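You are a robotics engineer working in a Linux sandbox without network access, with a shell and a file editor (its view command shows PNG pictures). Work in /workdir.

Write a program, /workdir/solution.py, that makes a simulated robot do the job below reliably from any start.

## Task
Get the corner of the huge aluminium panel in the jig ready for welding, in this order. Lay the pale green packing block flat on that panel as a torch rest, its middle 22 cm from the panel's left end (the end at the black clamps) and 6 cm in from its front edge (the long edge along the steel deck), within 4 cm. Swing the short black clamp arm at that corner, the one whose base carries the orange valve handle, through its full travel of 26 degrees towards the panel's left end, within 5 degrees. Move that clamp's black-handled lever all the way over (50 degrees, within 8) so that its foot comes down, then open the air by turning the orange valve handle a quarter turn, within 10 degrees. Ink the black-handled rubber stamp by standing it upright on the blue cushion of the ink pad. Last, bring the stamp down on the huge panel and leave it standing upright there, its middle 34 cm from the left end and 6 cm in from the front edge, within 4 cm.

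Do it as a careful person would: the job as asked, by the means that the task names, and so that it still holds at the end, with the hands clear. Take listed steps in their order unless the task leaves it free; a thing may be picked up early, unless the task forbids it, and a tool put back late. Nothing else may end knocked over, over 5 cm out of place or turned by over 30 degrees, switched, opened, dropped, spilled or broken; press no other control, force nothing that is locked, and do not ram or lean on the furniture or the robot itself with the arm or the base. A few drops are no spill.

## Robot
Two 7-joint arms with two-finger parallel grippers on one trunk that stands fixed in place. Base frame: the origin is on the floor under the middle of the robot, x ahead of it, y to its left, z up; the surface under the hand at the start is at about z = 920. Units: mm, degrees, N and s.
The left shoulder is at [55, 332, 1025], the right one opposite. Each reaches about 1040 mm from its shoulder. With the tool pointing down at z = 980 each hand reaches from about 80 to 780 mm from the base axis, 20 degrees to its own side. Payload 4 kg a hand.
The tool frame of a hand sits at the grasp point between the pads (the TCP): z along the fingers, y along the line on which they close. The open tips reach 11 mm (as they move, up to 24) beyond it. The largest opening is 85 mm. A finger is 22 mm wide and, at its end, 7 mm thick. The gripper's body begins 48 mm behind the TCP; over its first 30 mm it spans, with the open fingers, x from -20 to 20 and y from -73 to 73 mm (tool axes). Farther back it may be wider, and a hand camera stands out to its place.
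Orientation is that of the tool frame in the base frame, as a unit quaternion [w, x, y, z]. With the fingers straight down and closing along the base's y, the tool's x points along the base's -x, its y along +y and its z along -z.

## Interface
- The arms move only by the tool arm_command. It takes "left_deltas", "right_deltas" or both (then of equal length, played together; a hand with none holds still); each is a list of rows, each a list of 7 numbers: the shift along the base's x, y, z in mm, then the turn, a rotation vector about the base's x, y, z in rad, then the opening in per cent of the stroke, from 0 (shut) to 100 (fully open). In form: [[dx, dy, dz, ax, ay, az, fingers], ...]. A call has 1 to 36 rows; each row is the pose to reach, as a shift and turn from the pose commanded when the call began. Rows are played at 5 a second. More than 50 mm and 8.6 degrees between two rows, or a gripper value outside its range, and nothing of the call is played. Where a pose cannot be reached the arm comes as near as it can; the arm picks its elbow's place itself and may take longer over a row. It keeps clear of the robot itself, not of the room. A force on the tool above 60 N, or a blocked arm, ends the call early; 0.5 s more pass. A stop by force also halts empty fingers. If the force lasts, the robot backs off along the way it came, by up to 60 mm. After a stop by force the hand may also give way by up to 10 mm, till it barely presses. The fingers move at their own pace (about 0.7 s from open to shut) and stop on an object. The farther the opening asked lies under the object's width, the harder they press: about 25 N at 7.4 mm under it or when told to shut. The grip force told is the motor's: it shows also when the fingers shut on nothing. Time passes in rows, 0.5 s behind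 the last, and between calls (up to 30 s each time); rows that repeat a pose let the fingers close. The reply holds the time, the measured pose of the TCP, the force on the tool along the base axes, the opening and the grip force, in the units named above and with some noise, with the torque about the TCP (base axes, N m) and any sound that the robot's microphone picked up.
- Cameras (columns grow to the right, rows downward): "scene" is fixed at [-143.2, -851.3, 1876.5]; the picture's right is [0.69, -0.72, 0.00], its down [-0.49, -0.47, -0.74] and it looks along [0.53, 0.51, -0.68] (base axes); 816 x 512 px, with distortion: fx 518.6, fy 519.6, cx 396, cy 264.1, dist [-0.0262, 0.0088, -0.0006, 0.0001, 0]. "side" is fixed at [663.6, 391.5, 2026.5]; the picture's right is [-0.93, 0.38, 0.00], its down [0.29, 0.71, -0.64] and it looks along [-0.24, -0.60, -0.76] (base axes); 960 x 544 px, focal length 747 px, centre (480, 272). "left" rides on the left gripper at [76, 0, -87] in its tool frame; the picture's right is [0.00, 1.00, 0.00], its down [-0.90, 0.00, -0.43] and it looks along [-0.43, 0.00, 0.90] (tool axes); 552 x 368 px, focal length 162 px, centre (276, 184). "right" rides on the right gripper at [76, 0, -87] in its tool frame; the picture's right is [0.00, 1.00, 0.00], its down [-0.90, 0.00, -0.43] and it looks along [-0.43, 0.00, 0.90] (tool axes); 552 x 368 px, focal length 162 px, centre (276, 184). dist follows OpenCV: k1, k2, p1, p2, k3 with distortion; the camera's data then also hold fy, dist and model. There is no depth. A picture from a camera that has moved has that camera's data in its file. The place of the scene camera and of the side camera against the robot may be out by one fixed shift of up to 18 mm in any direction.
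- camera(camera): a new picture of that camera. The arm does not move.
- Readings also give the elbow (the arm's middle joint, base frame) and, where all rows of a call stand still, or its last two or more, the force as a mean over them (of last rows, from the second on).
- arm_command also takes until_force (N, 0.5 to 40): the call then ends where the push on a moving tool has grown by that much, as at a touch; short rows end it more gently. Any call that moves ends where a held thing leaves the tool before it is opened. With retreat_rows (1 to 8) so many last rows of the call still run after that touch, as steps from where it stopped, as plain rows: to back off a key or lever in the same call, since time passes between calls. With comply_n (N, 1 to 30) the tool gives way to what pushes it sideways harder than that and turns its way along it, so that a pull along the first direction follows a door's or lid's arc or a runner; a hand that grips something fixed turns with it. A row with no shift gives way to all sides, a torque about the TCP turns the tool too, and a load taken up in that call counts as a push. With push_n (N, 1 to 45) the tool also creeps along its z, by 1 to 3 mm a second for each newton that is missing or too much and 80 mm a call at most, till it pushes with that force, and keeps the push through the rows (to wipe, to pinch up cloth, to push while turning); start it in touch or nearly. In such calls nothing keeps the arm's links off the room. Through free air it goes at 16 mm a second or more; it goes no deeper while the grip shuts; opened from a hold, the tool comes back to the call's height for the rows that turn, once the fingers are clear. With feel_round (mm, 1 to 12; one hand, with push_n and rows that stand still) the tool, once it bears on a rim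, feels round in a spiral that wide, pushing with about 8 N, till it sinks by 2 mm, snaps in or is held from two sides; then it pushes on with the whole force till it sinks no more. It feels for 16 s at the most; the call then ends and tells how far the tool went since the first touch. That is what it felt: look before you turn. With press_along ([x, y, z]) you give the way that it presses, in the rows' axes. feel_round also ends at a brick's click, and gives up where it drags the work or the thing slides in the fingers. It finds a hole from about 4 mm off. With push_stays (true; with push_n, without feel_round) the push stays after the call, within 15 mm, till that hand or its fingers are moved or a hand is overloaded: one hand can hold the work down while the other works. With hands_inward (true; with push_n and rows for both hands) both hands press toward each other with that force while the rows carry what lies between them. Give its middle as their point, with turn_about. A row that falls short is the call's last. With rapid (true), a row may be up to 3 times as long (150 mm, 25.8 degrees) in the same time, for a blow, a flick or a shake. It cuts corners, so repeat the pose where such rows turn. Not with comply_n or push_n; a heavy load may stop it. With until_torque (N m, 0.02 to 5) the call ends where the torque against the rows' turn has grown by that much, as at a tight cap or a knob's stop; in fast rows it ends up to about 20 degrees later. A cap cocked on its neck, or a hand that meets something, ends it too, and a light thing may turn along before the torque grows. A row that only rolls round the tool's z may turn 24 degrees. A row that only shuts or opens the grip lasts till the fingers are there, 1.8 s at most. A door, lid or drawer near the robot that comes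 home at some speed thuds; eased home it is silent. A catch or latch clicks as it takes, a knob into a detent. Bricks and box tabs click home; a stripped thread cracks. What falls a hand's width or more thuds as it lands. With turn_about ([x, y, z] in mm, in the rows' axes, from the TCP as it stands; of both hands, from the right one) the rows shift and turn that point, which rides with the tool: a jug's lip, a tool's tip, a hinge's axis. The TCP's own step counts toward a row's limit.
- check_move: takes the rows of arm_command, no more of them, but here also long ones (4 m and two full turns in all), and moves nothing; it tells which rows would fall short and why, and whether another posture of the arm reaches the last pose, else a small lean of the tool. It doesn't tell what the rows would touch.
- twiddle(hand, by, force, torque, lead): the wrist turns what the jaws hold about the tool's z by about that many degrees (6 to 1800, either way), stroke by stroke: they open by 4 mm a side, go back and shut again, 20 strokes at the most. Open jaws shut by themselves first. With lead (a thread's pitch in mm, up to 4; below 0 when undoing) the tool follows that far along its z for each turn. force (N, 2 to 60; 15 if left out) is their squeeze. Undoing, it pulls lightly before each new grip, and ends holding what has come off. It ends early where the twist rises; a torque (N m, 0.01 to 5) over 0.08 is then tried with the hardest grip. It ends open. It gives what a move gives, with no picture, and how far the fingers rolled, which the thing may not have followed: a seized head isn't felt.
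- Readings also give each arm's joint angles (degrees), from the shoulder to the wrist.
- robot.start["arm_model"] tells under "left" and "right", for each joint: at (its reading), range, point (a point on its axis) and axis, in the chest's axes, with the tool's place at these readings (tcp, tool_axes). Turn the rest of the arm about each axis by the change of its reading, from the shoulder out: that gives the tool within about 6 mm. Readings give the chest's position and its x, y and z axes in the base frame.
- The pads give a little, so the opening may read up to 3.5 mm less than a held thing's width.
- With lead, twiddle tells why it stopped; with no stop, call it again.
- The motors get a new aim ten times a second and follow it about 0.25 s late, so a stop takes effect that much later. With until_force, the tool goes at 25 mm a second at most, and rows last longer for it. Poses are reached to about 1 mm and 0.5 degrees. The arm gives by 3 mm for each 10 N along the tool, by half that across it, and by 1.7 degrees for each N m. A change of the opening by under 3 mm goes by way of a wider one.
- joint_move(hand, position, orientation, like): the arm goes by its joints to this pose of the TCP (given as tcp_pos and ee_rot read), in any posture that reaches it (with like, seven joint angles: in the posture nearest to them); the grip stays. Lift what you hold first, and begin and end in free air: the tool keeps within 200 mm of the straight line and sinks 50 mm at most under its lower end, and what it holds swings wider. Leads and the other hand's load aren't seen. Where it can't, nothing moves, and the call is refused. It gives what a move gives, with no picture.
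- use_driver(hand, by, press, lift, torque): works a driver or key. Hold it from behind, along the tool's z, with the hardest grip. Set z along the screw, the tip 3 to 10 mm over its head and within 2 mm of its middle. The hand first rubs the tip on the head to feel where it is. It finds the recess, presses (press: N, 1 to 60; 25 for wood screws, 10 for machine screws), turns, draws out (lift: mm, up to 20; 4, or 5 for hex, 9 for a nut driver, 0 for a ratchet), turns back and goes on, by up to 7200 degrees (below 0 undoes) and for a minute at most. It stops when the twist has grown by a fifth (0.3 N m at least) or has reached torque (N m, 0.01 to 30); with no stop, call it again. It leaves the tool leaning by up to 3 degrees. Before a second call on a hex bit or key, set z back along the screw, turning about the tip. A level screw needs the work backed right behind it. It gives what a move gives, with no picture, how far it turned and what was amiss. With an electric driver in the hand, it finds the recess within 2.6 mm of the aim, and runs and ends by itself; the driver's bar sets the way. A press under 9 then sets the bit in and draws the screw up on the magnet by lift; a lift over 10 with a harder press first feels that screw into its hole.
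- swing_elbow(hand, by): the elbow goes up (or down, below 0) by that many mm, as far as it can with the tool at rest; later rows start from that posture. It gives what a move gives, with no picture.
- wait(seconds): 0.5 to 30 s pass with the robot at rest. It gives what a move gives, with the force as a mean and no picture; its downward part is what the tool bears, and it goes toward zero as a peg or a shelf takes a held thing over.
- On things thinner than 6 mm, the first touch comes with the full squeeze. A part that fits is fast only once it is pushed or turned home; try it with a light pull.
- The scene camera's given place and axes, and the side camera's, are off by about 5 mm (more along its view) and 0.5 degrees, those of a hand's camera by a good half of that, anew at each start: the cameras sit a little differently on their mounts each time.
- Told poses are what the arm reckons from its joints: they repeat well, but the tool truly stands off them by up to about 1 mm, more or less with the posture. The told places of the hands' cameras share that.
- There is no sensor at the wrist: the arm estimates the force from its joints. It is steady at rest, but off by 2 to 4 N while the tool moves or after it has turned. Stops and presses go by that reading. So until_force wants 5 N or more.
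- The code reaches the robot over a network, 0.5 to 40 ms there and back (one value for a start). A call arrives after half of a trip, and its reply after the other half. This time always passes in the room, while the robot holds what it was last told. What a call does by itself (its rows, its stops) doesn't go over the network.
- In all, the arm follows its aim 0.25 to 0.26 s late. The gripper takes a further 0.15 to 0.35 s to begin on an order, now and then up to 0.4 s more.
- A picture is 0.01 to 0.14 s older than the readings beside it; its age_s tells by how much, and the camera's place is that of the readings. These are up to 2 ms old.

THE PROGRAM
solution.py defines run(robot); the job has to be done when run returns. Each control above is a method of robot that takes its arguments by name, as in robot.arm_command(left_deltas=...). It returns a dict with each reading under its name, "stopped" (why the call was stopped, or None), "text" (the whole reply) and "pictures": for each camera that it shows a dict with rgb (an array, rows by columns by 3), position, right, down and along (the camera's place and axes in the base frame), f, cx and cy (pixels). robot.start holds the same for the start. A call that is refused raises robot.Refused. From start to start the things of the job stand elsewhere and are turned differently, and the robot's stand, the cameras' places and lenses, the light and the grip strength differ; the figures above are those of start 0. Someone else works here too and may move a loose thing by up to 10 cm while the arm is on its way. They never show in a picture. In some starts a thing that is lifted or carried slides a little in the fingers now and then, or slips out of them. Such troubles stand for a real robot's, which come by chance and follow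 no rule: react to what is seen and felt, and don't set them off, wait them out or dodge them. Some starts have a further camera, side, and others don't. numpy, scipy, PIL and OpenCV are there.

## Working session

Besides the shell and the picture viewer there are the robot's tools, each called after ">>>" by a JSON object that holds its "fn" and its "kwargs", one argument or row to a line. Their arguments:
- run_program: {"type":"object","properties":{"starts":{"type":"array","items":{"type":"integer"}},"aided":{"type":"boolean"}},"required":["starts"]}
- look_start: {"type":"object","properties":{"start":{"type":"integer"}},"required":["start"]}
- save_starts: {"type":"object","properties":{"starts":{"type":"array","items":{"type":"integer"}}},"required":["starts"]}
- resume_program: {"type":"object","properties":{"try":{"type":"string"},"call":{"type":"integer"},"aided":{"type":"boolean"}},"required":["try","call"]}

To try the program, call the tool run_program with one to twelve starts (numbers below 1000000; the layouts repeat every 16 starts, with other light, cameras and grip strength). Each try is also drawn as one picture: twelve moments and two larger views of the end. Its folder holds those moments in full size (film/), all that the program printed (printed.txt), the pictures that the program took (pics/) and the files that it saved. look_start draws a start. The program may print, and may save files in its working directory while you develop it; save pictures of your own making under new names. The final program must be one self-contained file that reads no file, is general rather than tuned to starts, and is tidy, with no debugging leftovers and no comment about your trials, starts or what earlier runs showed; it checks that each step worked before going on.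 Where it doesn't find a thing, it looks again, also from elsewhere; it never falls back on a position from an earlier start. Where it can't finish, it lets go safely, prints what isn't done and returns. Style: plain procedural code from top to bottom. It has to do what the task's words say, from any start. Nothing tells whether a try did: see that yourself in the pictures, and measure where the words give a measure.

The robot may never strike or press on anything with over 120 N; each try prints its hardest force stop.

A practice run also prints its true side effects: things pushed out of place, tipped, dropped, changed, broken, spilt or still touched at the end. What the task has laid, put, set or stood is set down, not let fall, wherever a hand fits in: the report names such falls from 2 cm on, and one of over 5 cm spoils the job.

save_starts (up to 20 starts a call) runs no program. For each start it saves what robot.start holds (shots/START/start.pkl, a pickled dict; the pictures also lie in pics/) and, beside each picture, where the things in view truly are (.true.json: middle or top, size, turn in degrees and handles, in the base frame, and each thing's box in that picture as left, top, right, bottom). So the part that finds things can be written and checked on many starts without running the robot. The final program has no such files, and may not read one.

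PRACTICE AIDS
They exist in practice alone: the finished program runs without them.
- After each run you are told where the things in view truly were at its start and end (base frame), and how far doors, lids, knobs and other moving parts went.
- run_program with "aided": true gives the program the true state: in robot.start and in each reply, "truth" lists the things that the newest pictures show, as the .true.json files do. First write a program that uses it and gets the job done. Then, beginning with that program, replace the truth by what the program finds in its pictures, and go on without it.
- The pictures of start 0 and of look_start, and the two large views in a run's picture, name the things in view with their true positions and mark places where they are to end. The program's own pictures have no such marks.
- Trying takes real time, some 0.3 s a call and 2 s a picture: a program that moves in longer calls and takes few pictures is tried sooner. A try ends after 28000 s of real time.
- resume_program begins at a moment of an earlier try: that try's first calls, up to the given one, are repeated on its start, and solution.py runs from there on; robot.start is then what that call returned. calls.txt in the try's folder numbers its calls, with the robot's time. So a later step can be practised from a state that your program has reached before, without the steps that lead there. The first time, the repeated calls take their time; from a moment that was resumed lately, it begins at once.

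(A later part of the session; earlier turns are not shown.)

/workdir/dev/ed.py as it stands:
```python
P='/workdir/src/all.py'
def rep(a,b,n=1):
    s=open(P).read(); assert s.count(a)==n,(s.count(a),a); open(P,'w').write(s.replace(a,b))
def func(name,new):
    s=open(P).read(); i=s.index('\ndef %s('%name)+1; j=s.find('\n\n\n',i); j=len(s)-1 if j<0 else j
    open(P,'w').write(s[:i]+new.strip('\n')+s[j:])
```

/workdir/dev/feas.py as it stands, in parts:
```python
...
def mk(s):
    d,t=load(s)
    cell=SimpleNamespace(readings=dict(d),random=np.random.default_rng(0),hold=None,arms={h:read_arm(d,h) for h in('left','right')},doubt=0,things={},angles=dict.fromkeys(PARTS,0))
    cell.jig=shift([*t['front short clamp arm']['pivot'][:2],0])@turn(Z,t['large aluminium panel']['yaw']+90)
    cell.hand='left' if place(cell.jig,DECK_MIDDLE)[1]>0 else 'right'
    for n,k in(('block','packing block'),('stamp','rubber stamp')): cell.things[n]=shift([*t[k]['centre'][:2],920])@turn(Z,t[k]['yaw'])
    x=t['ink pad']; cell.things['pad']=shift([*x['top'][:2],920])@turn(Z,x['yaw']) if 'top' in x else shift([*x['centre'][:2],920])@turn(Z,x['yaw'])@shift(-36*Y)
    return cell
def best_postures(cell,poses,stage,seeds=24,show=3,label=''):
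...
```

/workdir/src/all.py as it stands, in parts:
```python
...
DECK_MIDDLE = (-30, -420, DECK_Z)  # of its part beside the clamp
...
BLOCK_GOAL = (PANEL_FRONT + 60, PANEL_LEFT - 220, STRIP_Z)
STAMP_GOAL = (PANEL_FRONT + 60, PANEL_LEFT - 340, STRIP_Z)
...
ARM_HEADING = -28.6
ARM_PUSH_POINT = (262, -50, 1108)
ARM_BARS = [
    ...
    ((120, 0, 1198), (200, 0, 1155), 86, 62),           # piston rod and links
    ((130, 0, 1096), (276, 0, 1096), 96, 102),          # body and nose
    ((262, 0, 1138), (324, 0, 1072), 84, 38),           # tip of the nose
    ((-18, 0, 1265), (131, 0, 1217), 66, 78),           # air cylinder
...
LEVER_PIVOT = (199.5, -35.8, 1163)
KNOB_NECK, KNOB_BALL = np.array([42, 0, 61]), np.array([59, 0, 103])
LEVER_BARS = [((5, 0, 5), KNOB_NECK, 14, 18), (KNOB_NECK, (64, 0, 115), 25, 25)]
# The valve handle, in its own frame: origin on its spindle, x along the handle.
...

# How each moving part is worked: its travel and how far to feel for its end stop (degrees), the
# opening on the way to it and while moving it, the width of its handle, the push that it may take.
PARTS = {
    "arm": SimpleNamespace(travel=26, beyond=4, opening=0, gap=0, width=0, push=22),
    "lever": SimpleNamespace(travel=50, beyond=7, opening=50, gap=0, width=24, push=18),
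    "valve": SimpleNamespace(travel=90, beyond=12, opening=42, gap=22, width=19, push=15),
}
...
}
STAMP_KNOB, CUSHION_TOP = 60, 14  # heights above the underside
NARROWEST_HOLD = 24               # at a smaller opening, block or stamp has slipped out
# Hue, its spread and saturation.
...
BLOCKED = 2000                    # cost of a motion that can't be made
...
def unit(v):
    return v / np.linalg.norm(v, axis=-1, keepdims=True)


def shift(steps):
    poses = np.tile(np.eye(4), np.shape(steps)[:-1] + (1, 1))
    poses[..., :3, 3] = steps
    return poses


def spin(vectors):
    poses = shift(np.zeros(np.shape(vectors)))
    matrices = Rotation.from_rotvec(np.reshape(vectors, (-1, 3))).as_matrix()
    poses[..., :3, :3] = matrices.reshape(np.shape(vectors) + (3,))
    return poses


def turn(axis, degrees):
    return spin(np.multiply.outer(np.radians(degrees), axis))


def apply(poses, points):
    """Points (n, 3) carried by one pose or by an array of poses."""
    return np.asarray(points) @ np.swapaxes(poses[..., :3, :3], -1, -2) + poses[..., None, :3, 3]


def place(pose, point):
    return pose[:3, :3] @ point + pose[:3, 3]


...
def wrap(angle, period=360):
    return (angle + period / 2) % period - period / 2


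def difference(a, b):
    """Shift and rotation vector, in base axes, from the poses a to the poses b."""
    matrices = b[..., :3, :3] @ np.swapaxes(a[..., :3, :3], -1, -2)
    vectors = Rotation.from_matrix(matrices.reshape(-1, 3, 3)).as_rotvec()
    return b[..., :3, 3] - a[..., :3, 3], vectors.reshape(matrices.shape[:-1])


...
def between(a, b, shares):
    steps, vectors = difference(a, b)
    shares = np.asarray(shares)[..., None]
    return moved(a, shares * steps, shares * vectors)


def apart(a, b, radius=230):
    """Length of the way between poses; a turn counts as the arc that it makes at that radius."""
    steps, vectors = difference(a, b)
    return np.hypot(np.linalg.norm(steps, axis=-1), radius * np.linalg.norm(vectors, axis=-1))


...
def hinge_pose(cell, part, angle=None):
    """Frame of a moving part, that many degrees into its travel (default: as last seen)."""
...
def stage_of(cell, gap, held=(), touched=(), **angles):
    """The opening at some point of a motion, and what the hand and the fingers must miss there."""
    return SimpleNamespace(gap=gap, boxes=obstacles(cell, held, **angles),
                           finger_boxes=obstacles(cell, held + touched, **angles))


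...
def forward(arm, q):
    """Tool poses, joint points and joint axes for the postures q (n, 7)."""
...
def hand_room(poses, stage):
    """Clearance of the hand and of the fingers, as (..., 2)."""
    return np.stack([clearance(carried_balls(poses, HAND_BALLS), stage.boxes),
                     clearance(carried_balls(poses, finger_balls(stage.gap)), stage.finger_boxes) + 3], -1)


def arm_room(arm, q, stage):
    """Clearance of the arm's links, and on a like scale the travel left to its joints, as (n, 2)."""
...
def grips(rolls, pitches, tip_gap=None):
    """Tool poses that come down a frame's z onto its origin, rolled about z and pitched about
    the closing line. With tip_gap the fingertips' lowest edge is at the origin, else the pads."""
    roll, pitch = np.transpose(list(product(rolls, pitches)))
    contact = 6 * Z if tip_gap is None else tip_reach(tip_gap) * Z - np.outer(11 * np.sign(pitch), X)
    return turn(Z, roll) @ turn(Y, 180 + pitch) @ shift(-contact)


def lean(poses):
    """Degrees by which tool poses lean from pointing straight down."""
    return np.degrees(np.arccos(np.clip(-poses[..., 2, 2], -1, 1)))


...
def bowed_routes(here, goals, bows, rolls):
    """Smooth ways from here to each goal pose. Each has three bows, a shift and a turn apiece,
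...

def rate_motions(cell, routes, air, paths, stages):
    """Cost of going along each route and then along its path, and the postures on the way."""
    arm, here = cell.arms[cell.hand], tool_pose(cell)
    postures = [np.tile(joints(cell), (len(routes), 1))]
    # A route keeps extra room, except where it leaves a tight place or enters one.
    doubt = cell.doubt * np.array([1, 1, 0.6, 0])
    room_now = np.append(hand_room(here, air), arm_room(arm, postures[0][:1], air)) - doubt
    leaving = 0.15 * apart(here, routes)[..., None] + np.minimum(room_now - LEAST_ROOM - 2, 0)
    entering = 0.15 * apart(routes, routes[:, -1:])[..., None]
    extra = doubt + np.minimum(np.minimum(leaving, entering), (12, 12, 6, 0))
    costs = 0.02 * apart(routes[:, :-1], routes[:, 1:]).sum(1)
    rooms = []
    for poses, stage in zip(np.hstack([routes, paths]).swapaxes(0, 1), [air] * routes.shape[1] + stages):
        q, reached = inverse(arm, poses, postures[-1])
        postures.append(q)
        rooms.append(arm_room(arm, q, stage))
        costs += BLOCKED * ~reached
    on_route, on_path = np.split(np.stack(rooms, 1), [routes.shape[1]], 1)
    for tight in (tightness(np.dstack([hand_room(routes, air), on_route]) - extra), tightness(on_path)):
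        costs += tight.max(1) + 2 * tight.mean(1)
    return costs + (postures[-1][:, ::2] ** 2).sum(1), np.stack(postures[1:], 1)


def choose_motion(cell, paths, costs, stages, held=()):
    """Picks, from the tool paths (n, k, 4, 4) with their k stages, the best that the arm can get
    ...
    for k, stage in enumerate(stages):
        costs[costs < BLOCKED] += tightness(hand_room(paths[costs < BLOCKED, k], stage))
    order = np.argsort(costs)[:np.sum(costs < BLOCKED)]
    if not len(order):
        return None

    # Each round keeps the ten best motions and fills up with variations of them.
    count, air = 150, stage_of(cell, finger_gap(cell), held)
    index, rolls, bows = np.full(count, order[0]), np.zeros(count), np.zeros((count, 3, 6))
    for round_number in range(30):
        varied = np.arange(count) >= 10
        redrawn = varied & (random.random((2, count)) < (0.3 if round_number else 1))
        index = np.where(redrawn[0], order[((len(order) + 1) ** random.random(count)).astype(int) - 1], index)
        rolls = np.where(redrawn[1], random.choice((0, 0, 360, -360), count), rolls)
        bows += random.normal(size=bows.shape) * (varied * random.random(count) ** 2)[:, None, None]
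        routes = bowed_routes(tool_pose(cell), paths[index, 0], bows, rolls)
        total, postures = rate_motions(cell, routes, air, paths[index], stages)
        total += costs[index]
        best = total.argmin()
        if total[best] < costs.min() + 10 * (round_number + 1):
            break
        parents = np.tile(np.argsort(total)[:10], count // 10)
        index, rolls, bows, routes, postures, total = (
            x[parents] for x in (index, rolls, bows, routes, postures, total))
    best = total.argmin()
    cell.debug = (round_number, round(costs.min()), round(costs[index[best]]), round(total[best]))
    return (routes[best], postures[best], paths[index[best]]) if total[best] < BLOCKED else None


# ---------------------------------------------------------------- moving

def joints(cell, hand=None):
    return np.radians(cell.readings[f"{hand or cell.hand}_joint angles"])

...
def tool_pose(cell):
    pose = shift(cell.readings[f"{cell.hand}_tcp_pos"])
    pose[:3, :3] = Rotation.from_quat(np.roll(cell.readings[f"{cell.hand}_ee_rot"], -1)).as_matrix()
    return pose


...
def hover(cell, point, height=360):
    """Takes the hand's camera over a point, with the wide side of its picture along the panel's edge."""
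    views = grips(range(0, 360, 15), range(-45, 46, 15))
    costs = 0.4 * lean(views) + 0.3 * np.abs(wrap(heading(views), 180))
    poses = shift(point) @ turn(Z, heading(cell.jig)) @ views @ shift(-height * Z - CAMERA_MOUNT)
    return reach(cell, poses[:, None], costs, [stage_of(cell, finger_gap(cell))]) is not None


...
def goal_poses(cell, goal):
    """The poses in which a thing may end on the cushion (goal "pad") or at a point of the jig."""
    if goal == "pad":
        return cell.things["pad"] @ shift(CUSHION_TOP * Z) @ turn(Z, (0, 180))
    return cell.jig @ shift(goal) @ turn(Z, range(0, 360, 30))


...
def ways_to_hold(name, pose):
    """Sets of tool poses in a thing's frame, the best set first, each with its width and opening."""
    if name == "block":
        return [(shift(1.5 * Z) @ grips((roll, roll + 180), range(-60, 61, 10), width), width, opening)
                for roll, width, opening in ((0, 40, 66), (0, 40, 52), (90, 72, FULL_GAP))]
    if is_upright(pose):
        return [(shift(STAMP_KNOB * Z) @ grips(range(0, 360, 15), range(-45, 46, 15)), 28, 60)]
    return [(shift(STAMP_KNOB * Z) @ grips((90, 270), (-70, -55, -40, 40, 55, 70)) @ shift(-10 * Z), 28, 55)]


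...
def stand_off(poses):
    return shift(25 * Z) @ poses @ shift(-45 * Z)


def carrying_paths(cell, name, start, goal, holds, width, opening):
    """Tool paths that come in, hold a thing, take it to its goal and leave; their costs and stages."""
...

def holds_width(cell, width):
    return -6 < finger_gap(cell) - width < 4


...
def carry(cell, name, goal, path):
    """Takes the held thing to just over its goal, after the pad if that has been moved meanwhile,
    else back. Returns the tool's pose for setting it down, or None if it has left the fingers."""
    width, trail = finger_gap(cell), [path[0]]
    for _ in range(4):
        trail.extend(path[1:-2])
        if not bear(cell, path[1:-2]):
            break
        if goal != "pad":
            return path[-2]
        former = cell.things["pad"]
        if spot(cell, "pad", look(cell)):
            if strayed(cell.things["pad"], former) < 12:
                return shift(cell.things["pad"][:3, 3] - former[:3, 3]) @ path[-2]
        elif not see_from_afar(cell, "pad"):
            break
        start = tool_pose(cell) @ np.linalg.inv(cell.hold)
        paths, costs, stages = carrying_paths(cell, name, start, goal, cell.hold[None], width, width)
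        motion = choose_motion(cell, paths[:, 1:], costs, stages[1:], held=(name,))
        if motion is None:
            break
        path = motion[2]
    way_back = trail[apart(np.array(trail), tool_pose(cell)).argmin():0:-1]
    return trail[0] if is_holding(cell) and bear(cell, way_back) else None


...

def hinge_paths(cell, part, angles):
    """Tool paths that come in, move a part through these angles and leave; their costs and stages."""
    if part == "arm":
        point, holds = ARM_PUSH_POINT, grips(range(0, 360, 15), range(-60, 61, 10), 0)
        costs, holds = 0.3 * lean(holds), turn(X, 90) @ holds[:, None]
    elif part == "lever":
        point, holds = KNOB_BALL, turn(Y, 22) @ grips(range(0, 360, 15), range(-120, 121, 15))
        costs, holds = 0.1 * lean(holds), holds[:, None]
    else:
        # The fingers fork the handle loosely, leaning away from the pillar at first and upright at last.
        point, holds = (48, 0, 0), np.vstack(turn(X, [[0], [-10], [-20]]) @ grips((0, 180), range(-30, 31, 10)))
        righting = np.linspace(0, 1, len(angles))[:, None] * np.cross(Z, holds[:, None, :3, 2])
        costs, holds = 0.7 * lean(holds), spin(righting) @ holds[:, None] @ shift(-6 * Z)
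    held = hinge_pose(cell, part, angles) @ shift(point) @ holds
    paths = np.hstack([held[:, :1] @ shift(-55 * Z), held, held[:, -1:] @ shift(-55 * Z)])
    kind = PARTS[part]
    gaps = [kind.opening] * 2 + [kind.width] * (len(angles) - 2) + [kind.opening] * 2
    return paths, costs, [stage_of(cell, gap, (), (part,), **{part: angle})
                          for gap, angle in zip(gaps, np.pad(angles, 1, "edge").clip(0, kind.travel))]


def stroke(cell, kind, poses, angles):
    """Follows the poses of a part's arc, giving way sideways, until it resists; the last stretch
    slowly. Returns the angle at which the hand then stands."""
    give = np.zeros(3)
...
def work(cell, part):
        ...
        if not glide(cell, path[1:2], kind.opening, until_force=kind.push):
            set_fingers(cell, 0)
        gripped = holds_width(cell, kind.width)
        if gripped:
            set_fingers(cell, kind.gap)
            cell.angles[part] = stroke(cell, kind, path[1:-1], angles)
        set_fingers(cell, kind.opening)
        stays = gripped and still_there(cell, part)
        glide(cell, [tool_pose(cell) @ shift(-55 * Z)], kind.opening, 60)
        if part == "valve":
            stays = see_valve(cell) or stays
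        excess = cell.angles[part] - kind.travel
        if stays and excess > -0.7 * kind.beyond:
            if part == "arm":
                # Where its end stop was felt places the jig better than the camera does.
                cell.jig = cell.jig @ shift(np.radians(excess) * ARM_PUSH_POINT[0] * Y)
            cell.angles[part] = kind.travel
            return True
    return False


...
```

View /tmp/v.png

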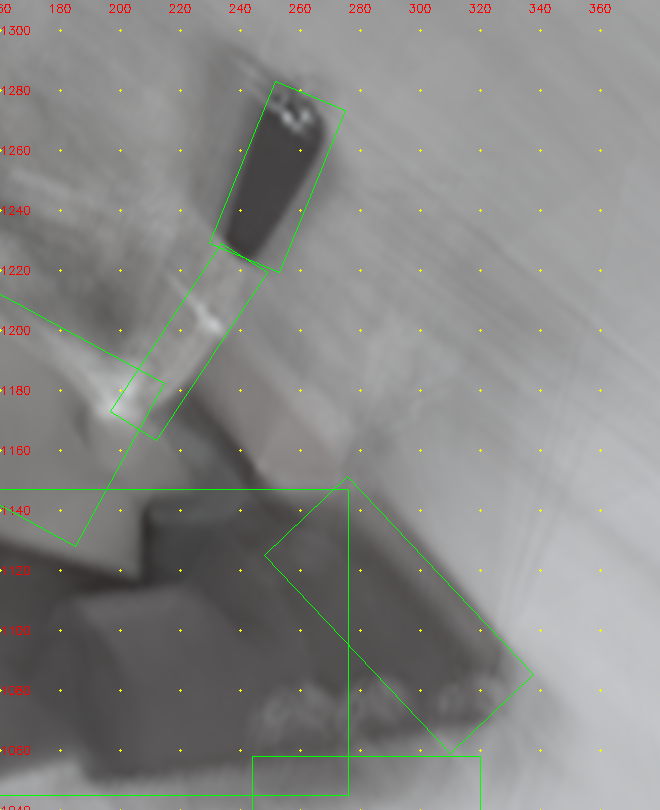

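```bash
cd /workdir && PYTHONPATH=dev python3 - <<'E'
from ed import *
rep("((130, 0, 1096), (276, 0, 1096), 96, 102), ","((130, 0, 1096), (268, 0, 1096), 96, 102), ")
rep("((262, 0, 1138), (324, 0, 1072), 84, 38), ","((253, 0, 1138), (317, 0, 1065), 84, 38), ")
rep("LEVER_BARS = [((5, 0, 5), KNOB_NECK, 14, 18), (KNOB_NECK, (64, 0, 115), 25, 25)]",
    "LEVER_BARS = [((5, 0, 5), KNOB_NECK, 12, 12), (KNOB_NECK, KNOB_BALL, 17, 17), ((49, 0, 80), (63, 0, 115), 25, 25)]")
rep("KNOB_NECK, KNOB_BALL = np.array([42, 0, 61]), np.array([59, 0, 103])","KNOB_NECK, KNOB_BALL = (41, 0, 61), (59, 0, 103)")
func('inverse','''
def inverse(arm, targets, q, twists):
    """Postures that the arm takes from q for target poses close by, and which of them got there.
    The twists, where they aren't nan, are angles for the upper arm's own joint, which swings the elbow."""
    steering = np.outer(np.isfinite(twists), (0, 0, 0.1, 0, 0, 0, 0))
    for _ in range(3):
        tool, points, axes = forward(arm, q)
        steps, vectors = difference(tool, targets)
        error = np.column_stack([steps / 300, vectors, steering[:, 2] * np.nan_to_num(twists - q[:, 2])])
        jacobian = np.dstack([np.cross(axes, tool[:, None, :3, 3] - points) / 300, axes, steering])
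        square = np.swapaxes(jacobian, 1, 2) @ jacobian + 2e-4 * np.eye(7)
        change = (jacobian @ np.linalg.solve(square, error[..., None]))[..., 0]
        q = q + change / np.maximum(1, np.abs(change).max(1, keepdims=True) / 0.6)
    return q, np.linalg.norm(error[:, :6], axis=1) < 0.005
''')
rep('''def rate_motions(cell, routes, air, paths, stages):
    """Cost of going along each route and then along its path, and the postures on the way."""''',
'''def rate_motions(cell, routes, twists, air, paths, stages):
    """Cost of going along each route, to end it with that twist of the upper arm, and then along
    its path; and the postures on the way."""''')
rep('''    rooms = []
    for poses, stage in zip(np.hstack([routes, paths]).swapaxes(0, 1), [air] * routes.shape[1] + stages):
        q, reached = inverse(arm, poses, postures[-1])
''','''    rooms, stages = [], [air] * routes.shape[1] + stages
    twisting = [*np.linspace(postures[0][:, 2], twists, routes.shape[1] + 1)[1:]] + [twists + np.nan] * paths.shape[1]
    for poses, twist, stage in zip(np.hstack([routes, paths]).swapaxes(0, 1), twisting, stages):
        q, reached = inverse(arm, poses, postures[-1], twist)
''')
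rep("    costs = 0.02 * apart(routes[:, :-1], routes[:, 1:]).sum(1)\n","    costs = 0.02 * apart(routes[:, :-1], routes[:, 1:]).sum(1) + 25 * np.isfinite(twists)\n")
s=open(P).read()
rep(s[s.index("    index, rolls, bows = np.full(count"):s.index("\n\n\n# ---------------------------------------------------------------- moving")],
'''    index, rolls, bows = np.full(count, order[0]), np.zeros(count), np.zeros((count, 3, 6))
    twists, varied = np.full(count, np.nan), np.arange(count) >= 10
    for round_number in range(60):
        chances = (0.3, 0.3, 0.2) if round_number else (1, 1, 0)
        redrawn = varied & (random.random((count, 3)) < chances).T
        index = np.where(redrawn[0], order[((len(order) + 1) ** random.random(count)).astype(int) - 1], index)
        rolls = np.where(redrawn[1], random.choice((0, 0, 360, -360), count), rolls)
        twists = np.where(redrawn[2], random.choice((np.nan, -1.6, -0.8, 0, 0.8, 1.6), count), twists)
        spread = varied * random.random(count) ** 2
        bows += random.normal(size=bows.shape) * spread[:, None, None]
        twists += random.normal(size=count) * spread * 0.4
        routes = bowed_routes(tool_pose(cell), paths[index, 0], bows, rolls)
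        total, postures = rate_motions(cell, routes, twists, air, paths[index], stages)
        total += costs[index]
        parents = np.tile(np.argsort(total)[:10], count // 10)
        index, rolls, twists, bows = (x[parents] for x in (index, rolls, twists, bows))
        if total.min() < costs.min() + 10 * (round_number + 1):
            break
    cell.debug = (round_number, round(costs.min()), round(costs[index[0]]), round(total.min()), twists[0].round(2))
    if total.min() >= BLOCKED:
        return None
    return SimpleNamespace(route=routes[parents[0]], postures=postures[parents[0]], path=paths[index[0]],
                           steers_elbow=np.isfinite(twists[0]))''')
rep("path = motion[2]","path = motion.path")
E
cat > dev/chain.py <<'E'
import sys
__name__='x'; exec(open('/workdir/dev/feas.py').read())
def do(cell,lbl,args,gap=None):
    t1=time.time(); paths,costs,stages=args; cell.debug=None; m=choose_motion(cell,paths,costs,stages); t2=time.time()
    if m is None: print(' ',lbl,'NONE',len(paths),cell.debug,'%.0fs'%(t2-t1)); return
    r,q,p=m.route,m.postures,m.path; arm=cell.arms[cell.hand]; h=cell.hand
    rm=np.array([[*hand_room(x,st),*arm_room(arm,qq[None],st)[0]] for x,qq,st in zip(p,q[len(r):],stages)])
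    cell.readings[h+'_joint angles']=np.degrees(q[-1]); cell.readings[h+'_finger_gap']=stages[-1].gap
    cell.readings[h+'_tcp_pos']=p[-1,:3,3]; cell.readings[h+'_ee_rot']=np.roll(Rotation.from_matrix(p[-1,:3,:3]).as_quat(),1)
    print(' ',lbl,*map(float,cell.debug),'lean %.0f'%lean(p[0]),'room',rm.min(0).round().astype(int).tolist(),'at',rm.argmin(0).tolist(),'q',np.degrees(q[len(r)]).astype(int).tolist(),'%.0fs'%(t2-t1))
    return p
def chain(s,seed=0,steps='hblvps'):
    cell=mk(s); cell.random=np.random.default_rng(seed); print('==',s)
    global reach
    reach=lambda cell,*a: do(cell,'hover',a)
    hover(cell,place(cell.jig,DECK_MIDDLE))
    def carry_(name,goal):
        for holds,width,opening in ways_to_hold(name,cell.things[name]):
            p=do(cell,name+('>pad' if goal=='pad' else ''),carrying_paths(cell,name,cell.things[name],goal,holds,width,opening))
            if p is not None: cell.things[name]=p[-2]@np.linalg.inv(p[1])@cell.things[name]; return
        cell.things[name]=goal_poses(cell,goal)[0]
    if 'b' in steps: carry_('block',BLOCK_GOAL)
    else: cell.things['block']=goal_poses(cell,BLOCK_GOAL)[0]
    for part,kind in PARTS.items():
        if part[0] in steps or (part=='arm' and 'l' in steps):
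            do(cell,part,hinge_paths(cell,part,np.append(np.linspace(-2*(part=='arm'),kind.travel-kind.beyond,8),kind.travel+kind.beyond)))
        cell.angles[part]=kind.travel
    if 'p' in steps: hover(cell,place(cell.jig,DECK_MIDDLE)); carry_('stamp','pad'); carry_('stamp',STAMP_GOAL)
for a in sys.argv[1:]:
    a=a.split(':'); chain(int(a[0]),int(a[1]) if len(a)>1 else 0,*a[2:])
E
python3 dev/chain.py 1 0; python3 - <<'E'
__name__='x'; exec(open('/workdir/dev/feas.py').read())
_i=inverse; inverse=lambda a,t,q: _i(a,t,q,np.full(len(q),np.nan))
cell=mk(1); B=cell.things['block']; st=lambda g,n: stage_of(cell,g,(n,),('surfaces',))
for skew in (0,-6):
  for off in (0,-8):
    best_postures(cell,B@shift((0,off,1.5))@grips((270+skew,),range(41,54,2),72),st(85,'block'),1000,1,'skew %d off %d'%(skew,off))
cell.angles.update(arm=26,lever=50,valve=90); cell.things['block']=goal_poses(cell,BLOCK_GOAL)[0]
for lo,hi in((45,66),(70,91)):
    best_postures(cell,cell.things['pad']@shift(74*Z)@grips(range(0,360,6),range(lo,hi,5)),st(50,'stamp'),200,2,label='pad')
E
```

```text
== 1
  hover 2.0 21.0 21.0 43.0 nan lean 30 room [64, 94, 52, 56] at [0, 0, 0, 0] q [-76, 36, 15, 48, -34, 79, 59] 1s
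  block NONE 1872 None 0s
  block NONE 1872 None 0s
  block NONE 1872 (59, 56, 56, 5015, np.float64(-1.07)) 24s
  arm NONE 312 None 0s
  lever 2.0 1.0 3.0 19.0 nan lean 26 room [34, 24, 61, 40] at [9, 9, 5, 9] q [-34, -10, 29, 68, 10, 94, -55] 1s
  valve NONE 42 (59, 26, 26, 11759, np.float64(nan)) 21s
  hover 1.0 21.0 21.0 39.0 nan lean 30 room [177, 164, 62, 57] at [0, 0, 0, 0] q [71, -49, 105, 49, 34, 79, 28] 1s
  stamp>pad NONE 2016 None 0s
  stamp NONE 12096 None 0s
== 0
  hover 3.0 0.0 12.0 40.0 nan lean 30 room [240, 192, 93, 49] at [0, 0, 0, 0] q [13, -35, 63, 103, 8, 72, 49] 1s
  block 1.0 41.0 41.0 58.0 nan lean 30 room [24, 20, 28, 25] at [13, 12, 13, 1] q [-22, 7, 58, 117, -38, 69, -62] 1s
  arm 1.0 0.0 9.0 17.0 nan lean 64 room [49, 64, 50, 29] at [9, 9, 9, 10] q [-21, 23, 29, 96, -76, 85, -29] 1s
  lever 1.0 9.0 9.0 22.0 nan lean 89 room [28, 34, 55, 48] at [1, 9, 9, 0] q [-12, 15, 15, 104, -104, 72, 105] 1s
  valve 4.0 20.0 27.0 61.0 nan lean 22 room [18, 21, 48, 15] at [1, 3, 0, 9] q [32, 1, -23, 86, 22, 89, 32] 2s
  hover 2.0 0.0 0.0 23.0 nan lean 0 room [278, 221, 104, 25] at [0, 0, 0, 0] q [-16, 14, 43, 64, -10, 104, 56] 1s
  stamp>pad 0.0 3.0 3.0 8.0 nan lean 0 room [110, 43, 84, 33] at [13, 13, 13, 14] q [-2, 23, 38, 79, -14, 82, 37] 1s
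  stamp 0.0 12.0 12.0 14.0 nan lean 15 room [107, 45, 24, 42] at [13, 1, 13, 14] q [-28, 29, 43, 70, -29, 75, 39] 1s
skew 0 off 0 #3 hand 34 link 2 joint 41 lean 47 az 29 y [ 0.48 -0.87  0.  ] elbow [  99.  701. 1221.] q [ 94. -63. 134.  54.  15.  34.  37.]
skew 0 off -8 #2 hand 33 link 3 joint 17 lean 45 az 29 y [ 0.48 -0.87  0.  ] elbow [  92.  704. 1215.] q [ -84.   64.  -48.   51. -158.  -38. -149.]
skew -6 off 0 #4 hand 30 link 3 joint 12 lean 49 az 23 y [ 0.39 -0.92  0.  ] elbow [ 119.  695. 1226.] q [ -80.   62.  -29.   49.  163.  -39. -120.]
skew -6 off -8 #3 hand 28 link 6 joint 56 lean 47 az 23 y [ 0.39 -0.92  0.  ] elbow [ 109.  698. 1224.] q [-81.  62. -34.  49.  -7.  40.  54.]
pad #244 hand 43 link -8 joint 44 lean 65 az 54 y [ 0.81 -0.59  0.  ] elbow [  40.  749. 1057.] q [ -91.   86. -104.   39.  101.   37.   -2.]
pad #239 hand 43 link -10 joint 15 lean 65 az 48 y [ 0.74 -0.67  0.  ] elbow [  43.  749. 1060.] q [ -90.   86. -105.   32.  -95.  -38. -163.]
pad #236 hand 24 link 19 joint 49 lean 75 az 48 y [ 0.74 -0.67  0.  ] elbow [   3.  746. 1054.] q [-96.  87. -91.  43.  71.  19.  18.]
pad #241 hand 24 link 15 joint 55 lean 75 az 54 y [ 0.81 -0.59  0.  ] elbow [   3.  745. 1065.] q [-96.  85. -87.  48. 105.  17. -21.]
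```

```bash
cd /workdir && python3 - <<'E' | sed 's/ y \[[^]]*\]//; s/  */ /g'
__name__='x'; exec(open('/workdir/dev/feas.py').read())
_i=inverse; inverse=lambda a,t,q: _i(a,t,q,np.full(len(q),np.nan))
cell=mk(1); B=cell.things['block']; st=lambda g,n: stage_of(cell,g,(n,),('surfaces',))
for pt in ((0,0),(-20,-7)):
    best_postures(cell,B@shift((*pt,16))@grips(range(228,285,4),range(40,81,3),0),st(0,'block'),150,2,'top %s'%(pt,))
for d,az,tn in((30,180,0),(50,190,0),(70,200,0),(100,205,0),(50,190,-25),(70,200,-30),(100,205,-35)):
    best_postures(cell,shift(d*turn(Z,az)[:3,0])@B@turn(Z,tn)@shift(1.5*Z)@grips((270,),range(30,80,3),72),st(85,'block'),500,1,'moved %d az %d turn %d'%(d,az,tn))
E
```

```text
top (0, 0) #129 hand 32 link 12 joint 41 lean 49 az 23 elbow [ 90. 702. 1221.] q [ 92. -63. 134. 51. 4. 40. 50.]
top (0, 0) #116 hand 26 link 12 joint 55 lean 52 az 19 elbow [ 108. 695. 1228.] q [-82. 61. -28. 48. -25. 43. 69.]
top (-20, -7) #129 hand 15 link 16 joint 53 lean 49 az 23 elbow [ 98. 699. 1223.] q [-83. 62. -35. 46. -9. 43. 57.]
top (-20, -7) #143 hand 17 link 15 joint 41 lean 49 az 27 elbow [ 81. 701. 1224.] q [ 91. -62. 134. 53. 8. 37. 46.]
moved 30 az 180 turn 0 #5 hand 15 link 10 joint 12 lean 45 az 29 elbow [ 81. 700. 1225.] q [ 91. -62. 132. 56. -163. -37. -144.]
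moved 50 az 190 turn 0 #2 hand 11 link 11 joint 51 lean 36 az 29 elbow [ 84. 712. 1200.] q [-85. 66. -59. 44. 38. 54. 24.]
moved 70 az 200 turn 0 #5 hand 12 link 15 joint 74 lean 45 az 29 elbow [ 50. 682. 1256.] q [-90. 57. -43. 64. 8. 32. 41.]
moved 100 az 205 turn 0 #3 hand 21 link 23 joint 74 lean 39 az 29 elbow [ 10. 697. 1224.] q [-96. 62. -63. 64. 41. 44. 19.]
moved 50 az 190 turn -25 #3 hand 5 link -40 joint -10 lean 39 az 4 elbow [ 153. 729. 1124.] q [ -75. 76. 118. -6. 26. -84. -117.]
moved 70 az 200 turn -30 #3 hand 2 link -26 joint -18 lean 39 az -1 elbow [ 145. 724. 1147.] q [ 101. -73. -38. -13. -0. -84. -109.]
moved 100 az 205 turn -35 #4 hand 2 link 9 joint 24 lean 42 az -6 elbow [ 97. 726. 1164.] q [-84. 71. -36. 22. -7. 82. 80.]
```

```bash
cd /workdir && PYTHONPATH=dev python3 - <<'E'
from ed import *
rep("ARM_PUSH_POINT = (262, -50, 1108)","ARM_PUSH_POINTS = [(262, -50, 1108), (292, -50, 1098)]")
rep("np.radians(excess) * ARM_PUSH_POINT[0] * Y","np.radians(excess) * ARM_PUSH_POINTS[0][0] * Y")
func('hinge_paths','''
def hinge_paths(cell, part, angles):
    """Tool paths that come in, move a part through these angles and leave; their costs and stages."""
    if part == "arm":
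        pushes = grips(range(0, 360, 15), range(-80, 81, 10), 0)
        holds = np.vstack(shift(ARM_PUSH_POINTS)[:, None] @ turn(X, 90) @ pushes)[:, None]
        costs = np.add.outer((0, 20), 0.3 * lean(pushes)).ravel()
    elif part == "lever":
        holds = shift(KNOB_BALL) @ turn(Y, 22) @ grips(range(0, 360, 15), range(-120, 121, 15))[:, None]
        costs = 0.1 * lean(holds[:, 0])
    else:
        # The fingers fork the handle loosely, leaning away from the pillar at first and about upright at last.
        first = np.vstack(turn(X, [[0], [-10], [-20]]) @ turn(Y, range(-30, 31, 10)))
        last = spin(0.2 * np.array([0 * X, X, -X, Y, -Y]))
        leans = np.vstack(between(first[:, None, None], last[:, None], np.linspace(0, 1, len(angles))))
        holds = np.vstack([shift(48 * X) @ leans @ fork @ shift(-6 * Z) for fork in grips((0, 180), [0])])
        costs = 0.7 * lean(holds[:, 0]) + 2 * lean(holds[:, -1])
    held = hinge_pose(cell, part, angles) @ holds
    paths = np.hstack([held[:, :1] @ shift(-55 * Z), held, held[:, -1:] @ shift(-55 * Z)])
    kind = PARTS[part]
    gaps = [kind.opening] * 2 + [kind.width] * (len(angles) - 2) + [kind.opening] * 2
    return paths, costs, [stage_of(cell, gap, (), (part,), **{part: angle})
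                          for gap, angle in zip(gaps, np.pad(angles, 1, "edge").clip(0, kind.travel))]
''')
rep('''        return [(shift(STAMP_KNOB * Z) @ grips(range(0, 360, 15), range(-45, 46, 15)), 28, 60)]
''','''        return [(shift(STAMP_KNOB * Z) @ grips(range(0, 360, step), pitches), 28, 60)
                for step, pitches in ((15, range(-45, 46, 15)), (6, (60, 68, 74, 80)))]
''')
rep('''def holds_width(cell''','''def sliding_paths(cell, name, goal):
    """Tool paths that set the shut fingertips on a thing and draw it some way towards its goal."""
    start = cell.things[name][:3, 3]
    way = unit((goal_poses(cell, goal)[0, :3, 3] - start) * (1, 1, 0))
    holds = grips(np.degrees(np.arctan2(way[1], way[0])) + np.arange(0, 360, 10), range(-55, 56, 5), 0)
    holds = holds[holds[:, :3, 2] @ way < -0.8 * np.sin(np.radians(lean(holds)))]
    held = shift(start + BLOCK_TOP * Z + np.outer(np.linspace(0, 100, 5), way)) @ holds[:, None]
    paths = np.hstack([stand_off(held[:, :1]), held, stand_off(held[:, -1:])])
    return paths, 0.5 * lean(holds), [stage_of(cell, 0, (name,), ("surfaces",))] * paths.shape[1]


def holds_width(cell''')
rep("STAMP_KNOB, CUSHION_TOP = 60, 14  # heights above the underside\nNARROWEST_HOLD = 24               # at","BLOCK_TOP, STAMP_KNOB, CUSHION_TOP = 16, 60, 14  # heights above the underside\nNARROWEST_HOLD = 24                              # at")
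s=open('dev/chain.py').read()
s=s.replace("    if 'b' in steps:","""    if 'd' in steps:
        p=do(cell,'slide',sliding_paths(cell,'block',BLOCK_GOAL))
        cell.things['block']=shift(100*turn(Z,204)[:3,0])@cell.things['block']
    if 'b' in steps:""")
open('dev/chain.py','w').write(s)
E
python3 dev/chain.py 1:0:dblvp 1:1:dblvp
```

```text
== 1
  hover 2.0 21.0 21.0 43.0 nan lean 30 room [64, 94, 52, 56] at [0, 0, 0, 0] q [-76, 36, 15, 48, -34, 79, 59] 1s
  slide 26.0 15.0 61.0 141.0 -0.78 lean 55 room [11, 49, 6, 50] at [2, 4, 1, 1] q [-90, 62, -44, 46, -11, 49, 67] 11s
  block NONE 1872 (59, 46, 115, 15628, np.float64(1.01)) 25s
  block NONE 1872 (59, 46, 115, 15635, np.float64(1.01)) 27s
  block 12.0 44.0 79.0 169.0 -1.61 lean 40 room [11, 15, 8, 41] at [13, 12, 1, 14] q [-102, 70, -92, 65, 67, 60, 7] 10s
  arm NONE 816 None 0s
  lever 4.0 1.0 5.0 44.0 0.17 lean 46 room [23, 26, 60, 34] at [1, 9, 7, 0] q [-19, -6, 9, 81, 48, 99, 79] 2s
  valve NONE 210 (59, 25, 64, 5047, np.float64(nan)) 22s
  hover 1.0 21.0 21.0 37.0 nan lean 30 room [177, 164, 69, 55] at [0, 0, 0, 0] q [73, -44, 119, 49, 21, 76, 34] 1s
  stamp>pad NONE 2016 None 0s
  stamp>pad 7.0 49.0 79.0 122.0 nan lean 80 room [15, 34, 8, 45] at [13, 1, 12, 12] q [56, -86, 90, 75, 25, 21, 62] 3s
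  stamp NONE 12096 None 0s
  stamp 7.0 49.0 60.0 126.0 1.53 lean 74 room [26, 47, 7, 50] at [1, 1, 2, 2] q [73, -83, 87, 57, 83, 21, 1] 3s
== 1
  hover 2.0 21.0 22.0 46.0 nan lean 45 room [89, 88, 82, 55] at [0, 0, 0, 0] q [-91, 47, 13, 48, -54, 84, 90] 1s
  slide 12.0 15.0 61.0 136.0 -0.86 lean 55 room [11, 49, 6, 50] at [2, 4, 1, 1] q [-91, 63, -49, 46, -5, 49, 65] 4s
  block NONE 1872 (59, 46, 115, 15817, np.float64(1.01)) 24s
  block NONE 1872 (59, 46, 115, 15903, np.float64(1.01)) 24s
  block NONE 1872 (59, 44, 55, 3051, np.float64(nan)) 23s
  arm NONE 816 None 0s
  lever 3.0 1.0 3.0 33.0 nan lean 32 room [40, 27, 94, 18] at [9, 9, 10, 10] q [-139, 4, -36, 60, -30, 106, 31] 2s
  valve NONE 210 (59, 25, 47, 11010, np.float64(0.14)) 23s
  hover 1.0 21.0 21.0 35.0 nan lean 30 room [177, 164, 77, 55] at [0, 0, 0, 0] q [-89, 37, -17, 47, -11, 75, 49] 1s
  stamp>pad NONE 2016 None 0s
  stamp>pad 8.0 49.0 80.0 130.0 nan lean 80 room [14, 34, 7, 54] at [13, 1, 12, 0] q [-121, 81, -83, 87, -43, -6, 123] 4s
  stamp NONE 12096 None 0s
  stamp 7.0 49.0 82.0 121.0 nan lean 80 room [14, 48, 8, 38] at [1, 1, 2, 14] q [-104, 82, -84, 63, -42, -15, 122] 4s
```

```bash
cd /workdir && cat >> dev/feas.py <<'E'
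def path_study(cell,paths,costs,stages,seeds=30,show=4):
    arm=cell.arms[cell.hand]
    w=np.linalg.norm(apply(paths@np.linalg.inv(arm.tool),arm.points[[5]])[...,0,:]-arm.points[1],axis=-1)
    hr=np.stack([hand_room(paths[:,k],s) for k,s in enumerate(stages)],1)
    sc=np.minimum(734-w.max(1),hr.min((1,2)))
    top=np.argsort(-sc)[:60]; idx=np.repeat(top,seeds); q=cell.random.uniform(arm.low,arm.high,(len(idx),7)); nan=np.full(len(q),np.nan)
    for _ in range(8): q,got=inverse(arm,paths[idx,0],q,nan)
    q=wrap(q,2*np.pi); q0=q; R=[]
    for k,s in enumerate(stages):
        q,g=inverse(arm,paths[idx,k],q,nan); got&=g; R.append(arm_room(arm,q,s))
    R=np.stack(R,1); tot=np.minimum(sc[idx],R.min((1,2)))-100*~got; seen=set()
    for i in np.argsort(-tot):
        j=idx[i]
        if j in seen: continue
        seen.add(j); p=paths[j]
        print('#%d'%j,got[i],'reach %.0f@%d'%(w[j].max(),w[j].argmax()),'hand',hr[j].min(0).round(),hr[j].argmin(0),'arm',R[i].min(0).round(),R[i].argmin(0),'lean',lean(p[[0,-1]]).round(),'az',np.degrees(np.arctan2(p[[0,-1],1,2],p[[0,-1],0,2])).round(),np.degrees(q0[i]).astype(int))
        if len(seen)>=show: break
E
python3 - <<'E' | sed 's/  */ /g'
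__name__='x'; exec(open('/workdir/dev/feas.py').read())
cell=mk(1); cell.things['block']=goal_poses(cell,BLOCK_GOAL)[0]
for part,kind in PARTS.items():
    print(part)
    if part!='lever': path_study(cell,*hinge_paths(cell,part,np.append(np.linspace(-2*(part=='arm'),kind.travel-kind.beyond,8),kind.travel+kind.beyond)))
    cell.angles[part]=kind.travel
E
```

```text
arm
#152 True reach 717@0 hand [-5. 8.] [ 9 10] arm [17. -7.] [ 0 10] lean [31. 31.] az [ 169. -159.] [-46 44 27 26 13 118 11]
#748 True reach 709@0 hand [-16. 8.] [ 9 10] arm [-9. -4.] [ 1 10] lean [31. 31.] az [ 169. -159.] [ -37 52 86 32 -29 116 -149]
#340 True reach 717@0 hand [-20. 8.] [ 9 10] arm [16. -6.] [ 0 10] lean [31. 31.] az [ 169. -159.] [ -44 44 38 26 -173 -118 14]
#577 True reach 686@0 hand [-21. 8.] [ 9 10] arm [-17. 3.] [ 1 10] lean [46. 46.] az [ 163. -165.] [-25 52 77 44 -7 103 22]
lever
valve
#206 True reach 711@10 hand [ 4. 20.] [1 2] arm [24. 9.] [4 5] lean [36. 11.] az [121. 102.] [ 9 35 38 50 14 104 123]
#161 True reach 711@10 hand [ 2. 22.] [1 3] arm [27. 3.] [10 1] lean [14. 11.] az [135. 102.] [ 169 -34 -144 39 -5 112 130]
#164 True reach 694@0 hand [ 2. 22.] [1 3] arm [28. 4.] [5 0] lean [14. 11.] az [135. 12.] [144 -33 148 40 31 115 110]
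#201 True reach 711@10 hand [11. 21.] [1 2] arm [10. 2.] [9 4] lean [28. 11.] az [133. 102.] [ 5 43 62 37 169 -115 -43]
```

```bash
cd /workdir && PYTHONPATH=dev python3 - <<'E'
from ed import *
rep("range(-80, 81, 10), 0)","range(-100, 101, 10), 0)")
E
python3 - <<'E' | sed 's/  */ /g'
__name__='x'; exec(open('/workdir/dev/feas.py').read())
cell=mk(1); cell.things['block']=goal_poses(cell,BLOCK_GOAL)[0]
kind=PARTS['arm']
P=hinge_paths(cell,'arm',np.append(np.linspace(-2,kind.travel-kind.beyond,8),kind.travel+kind.beyond))
path_study(cell,*P,show=6)
print([(i//504,(i%504)//21*15,i%21*10-100) for i in range(0)])
cell.angles.update(arm=26,lever=50)
angles=np.append(np.linspace(0,78,8),102)
for first,last in (((-10,-10),(0,-12)),((-20,-10),(0,-12)),((-20,-20),(0,-12)),((-20,-20),(-10,-20)),((-20,-20),(-20,-20)),((-15,-15),(-15,-15)),((-20,-10),(-10,-10)),((-25,-10),(-10,-20))):
  for r in (48,54):
    f=turn(X,first[0])@turn(Y,-first[1]); l=turn(X,-last[1])@turn(Y,last[0])
    leans=between(f,l,np.linspace(0,1,9))
    holds=np.array([shift(r*X)@leans@fork@shift(-6*Z) for fork in grips((0,180),[0])])
    held=hinge_pose(cell,'valve',angles)@holds
    paths = np.hstack([held[:, :1] @ shift(-55 * Z), held, held[:, -1:] @ shift(-55 * Z)])
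    print(first,last,r,end=' '); path_study(cell,paths,None,hinge_paths(cell,'valve',angles)[2],200,1)
E
```

```text
#83 True reach 691@0 hand [28. 56.] [5 4] arm [77. 19.] [0 0] lean [46. 46.] az [-17. 15.] [ 58 -52 108 40 4 107 2]
#608 True reach 693@0 hand [28. 65.] [3 0] arm [82. 18.] [1 0] lean [31. 31.] az [-11. 21.] [ 61 -48 107 39 16 107 3]
#41 True reach 687@0 hand [21. 76.] [2 8] arm [61. 17.] [0 0] lean [75. 75.] az [-20. 12.] [ 54 -67 115 41 -18 108 6]
#62 True reach 692@0 hand [34. 73.] [8 4] arm [71. 16.] [0 0] lean [61. 61.] az [-19. 13.] [ 57 -58 119 39 -13 109 7]
#840 True reach 693@0 hand [28. 65.] [3 0] arm [89. 16.] [0 0] lean [31. 31.] az [-11. 21.] [-105 40 -25 37 -15 108 -162]
#273 True reach 687@0 hand [21. 76.] [2 8] arm [60. 12.] [0 0] lean [75. 75.] az [-20. 12.] [ 54 -67 113 41 163 -108 5]
[]
(-10, -10) (0, -12) 48 #1 True reach 710@10 hand [ 2. 22.] [1 3] arm [4. 3.] [ 9 10] lean [14. 12.] az [135. 102.] [ 0 38 64 41 157 -114 -42]
(-10, -10) (0, -12) 54 #1 True reach 714@10 hand [ 2. 28.] [1 3] arm [34. 10.] [10 0] lean [14. 12.] az [135. 102.] [-11 32 23 41 1 111 123]
(-20, -10) (0, -12) 48 #1 False reach 730@0 hand [18. 21.] [1 3] arm [ 13. -26.] [0 0] lean [22. 12.] az [153. 102.] [ 160 -46 -166 16 -168 -129 -52]
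(-20, -10) (0, -12) 54 #1 False reach 728@0 hand [17. 27.] [1 3] arm [ 15. -25.] [0 0] lean [22. 12.] az [153. 102.] [ 162 -45 -162 18 8 129 128]
(-20, -20) (0, -12) 48 #1 True reach 710@10 hand [11. 21.] [1 2] arm [20. 3.] [4 0] lean [28. 12.] az [133. 102.] [ 2 41 50 37 -3 115 132]
(-20, -20) (0, -12) 54 #1 True reach 714@10 hand [11. 27.] [1 3] arm [15. 3.] [9 0] lean [28. 12.] az [133. 102.] [ 4 41 55 38 -5 115 133]
(-20, -20) (-10, -20) 48 #1 True reach 702@0 hand [11. 21.] [1 2] arm [29. 3.] [0 0] lean [28. 22.] az [133. 75.] [ 0 39 43 37 1 115 130]
(-20, -20) (-10, -20) 54 #1 True reach 701@0 hand [11. 27.] [1 2] arm [31. 3.] [0 0] lean [28. 22.] az [133. 75.] [ 0 39 40 37 3 115 128]
(-20, -20) (-20, -20) 48 #1 True reach 702@0 hand [-0. 21.] [8 2] arm [27. 4.] [0 0] lean [28. 28.] az [133. 55.] [ 1 40 46 37 0 115 131]
(-20, -20) (-20, -20) 54 #1 True reach 701@0 hand [ 4. 27.] [8 8] arm [31. 3.] [0 0] lean [28. 28.] az [133. 55.] [ 1 39 41 37 2 115 129]
(-15, -15) (-15, -15) 48 #1 True reach 699@0 hand [ 6. 22.] [8 2] arm [44. 6.] [0 0] lean [21. 21.] az [134. 56.] [ -6 35 28 38 4 114 125]
(-15, -15) (-15, -15) 54 #1 True reach 698@0 hand [ 7. 27.] [1 2] arm [48. 5.] [0 0] lean [21. 21.] az [134. 56.] [ -8 34 20 38 9 114 121]
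(-20, -10) (-10, -10) 48 #0 False reach 730@0 hand [-13. 22.] [8 2] arm [ 14. -26.] [0 0] lean [22. 14.] az [153. 57.] [ 160 -46 -167 16 -167 -129 127]
(-20, -10) (-10, -10) 54 #1 False reach 728@0 hand [17. 28.] [1 3] arm [ 16. -25.] [0 0] lean [22. 14.] az [153. 57.] [ 161 -45 -167 18 11 129 126]
(-25, -10) (-10, -20) 48 #0 False reach 746@0 hand [-15. 22.] [8 2] arm [ -1. -18.] [1 0] lean [27. 22.] az [157. 75.] [ -19 55 52 -6 153 -145 128]
(-25, -10) (-10, -20) 54 #1 False reach 744@0 hand [19. 28.] [8 2] arm [ 3. -23.] [2 0] lean [27. 22.] az [157. 75.] [-19 55 50 -5 -24 146 129]
```

```bash
cd /workdir && PYTHONPATH=dev python3 - <<'E'
from ed import *
rep('''    paths = np.hstack([held[:, :1] @ shift(-55 * Z), held, held[:, -1:] @ shift(-55 * Z)])
    kind = PARTS[part]
''','''    kind = PARTS[part]
    paths = np.hstack([held[:, :1] @ shift(-kind.way_in * Z), held, held[:, -1:] @ shift(-kind.way_in * Z)])
''')
rep("tool_pose(cell) @ shift(-55 * Z)]","tool_pose(cell) @ shift(-kind.way_in * Z)]")
rep("beyond=4, ","beyond=4, way_in=45, "); rep("beyond=7, ","beyond=7, way_in=55, "); rep("beyond=12, ","beyond=12, way_in=35, ")
rep('''# How each moving part is worked: its travel and how far to feel for its end stop (degrees), the
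# opening on the way to it and while moving it, the width of its handle, the push that it may take.''',
'''# How each moving part is worked: its travel and how far to feel for its end stop (degrees), the straight
# way in to it, the opening on that way and while moving it, its handle's width, the push that it may take.''')
E
python3 - <<'E' | sed 's/  */ /g'
__name__='x'; exec(open('/workdir/dev/feas.py').read())
cell=mk(1); cell.things['block']=goal_poses(cell,BLOCK_GOAL)[0]
cell.angles.update(arm=26,lever=50)
for angles in (np.append(np.linspace(0,78,8),102),np.linspace(0,45,9),np.append(np.linspace(45,78,8),102)):
    path_study(cell,*hinge_paths(cell,'valve',angles),100,3); print()
E
python3 dev/chain.py 1:0:lv 1:1:lv 1:2:lv | grep -v hover
```

```text
#201 True reach 700@4 hand [11. 21.] [1 2] arm [35. 9.] [4 4] lean [28. 11.] az [133. 102.] [ -6 36 19 43 15 111 121]
#206 True reach 702@5 hand [ 4. 20.] [1 2] arm [38. 9.] [4 4] lean [36. 11.] az [121. 102.] [ -7 31 1 54 33 105 109]
#161 True reach 699@10 hand [ 2. 22.] [1 3] arm [45. 19.] [10 0] lean [14. 11.] az [135. 102.] [-15 30 13 46 7 107 120]

#201 True reach 688@0 hand [11. 21.] [1 2] arm [29. 14.] [0 0] lean [28. 11.] az [133. 45.] [ 4 40 52 44 -2 110 132]
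#200 True reach 693@10 hand [11. 21.] [1 2] arm [30. 11.] [4 5] lean [28. 0.] az [133. 130.] [ 2 38 43 43 2 110 129]
#203 True reach 707@10 hand [11. 21.] [1 4] arm [44. 9.] [10 10] lean [28. 11.] az [133. 135.] [ -9 35 10 43 20 112 118]

#121 True reach 699@10 hand [25. 22.] [4 5] arm [45. 19.] [10 0] lean [ 0. 11.] az [135. 102.] [-22 33 19 40 -11 107 81]
#126 True reach 705@0 hand [30. 22.] [8 4] arm [41. 10.] [10 0] lean [10. 11.] az [135. 102.] [ 160 -37 -159 33 -2 111 80]
#116 True reach 699@10 hand [ 9. 22.] [1 3] arm [17. 14.] [9 0] lean [10. 11.] az [-45. 102.] [-14 35 55 47 -40 109 95]

== 1
  arm 6.0 27.0 30.0 88.0 -0.41 lean 46 room [28, 56, 86, 16] at [5, 4, 0, 0] q [-108, 43, -23, 41, -29, 109, 18] 3s
  lever 1.0 1.0 2.0 20.0 nan lean 23 room [37, 23, 94, 21] at [9, 9, 3, 0] q [-127, 2, -36, 56, -17, 106, -20] 1s
  valve 13.0 26.0 64.0 164.0 0.54 lean 28 room [11, 21, 30, 9] at [1, 2, 4, 4] q [-1, 36, 31, 43, 9, 110, 125] 6s
== 1
  arm 5.0 27.0 30.0 75.0 -0.71 lean 46 room [28, 56, 83, 20] at [5, 4, 0, 10] q [-113, 46, -40, 40, -18, 106, 12] 2s
  lever 4.0 1.0 2.0 30.0 nan lean 23 room [37, 23, 94, 20] at [9, 9, 3, 10] q [-130, 3, -40, 56, -16, 106, -21] 2s
  valve 14.0 26.0 64.0 175.0 0.39 lean 28 room [11, 21, 34, 9] at [1, 2, 4, 4] q [-5, 36, 22, 43, 14, 111, 122] 6s
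== 1
  arm 4.0 27.0 30.0 76.0 -0.56 lean 46 room [28, 56, 85, 18] at [5, 4, 0, 0] q [-110, 44, -32, 40, -23, 107, 15] 2s
  lever 2.0 1.0 2.0 20.0 nan lean 21 room [34, 26, 73, 22] at [9, 9, 4, 10] q [-130, 0, -57, 58, 4, 102, -62] 1s
  valve 13.0 26.0 64.0 161.0 0.43 lean 28 room [11, 21, 33, 9] at [1, 2, 4, 4] q [-4, 36, 24, 43, 13, 110, 123] 5s
```

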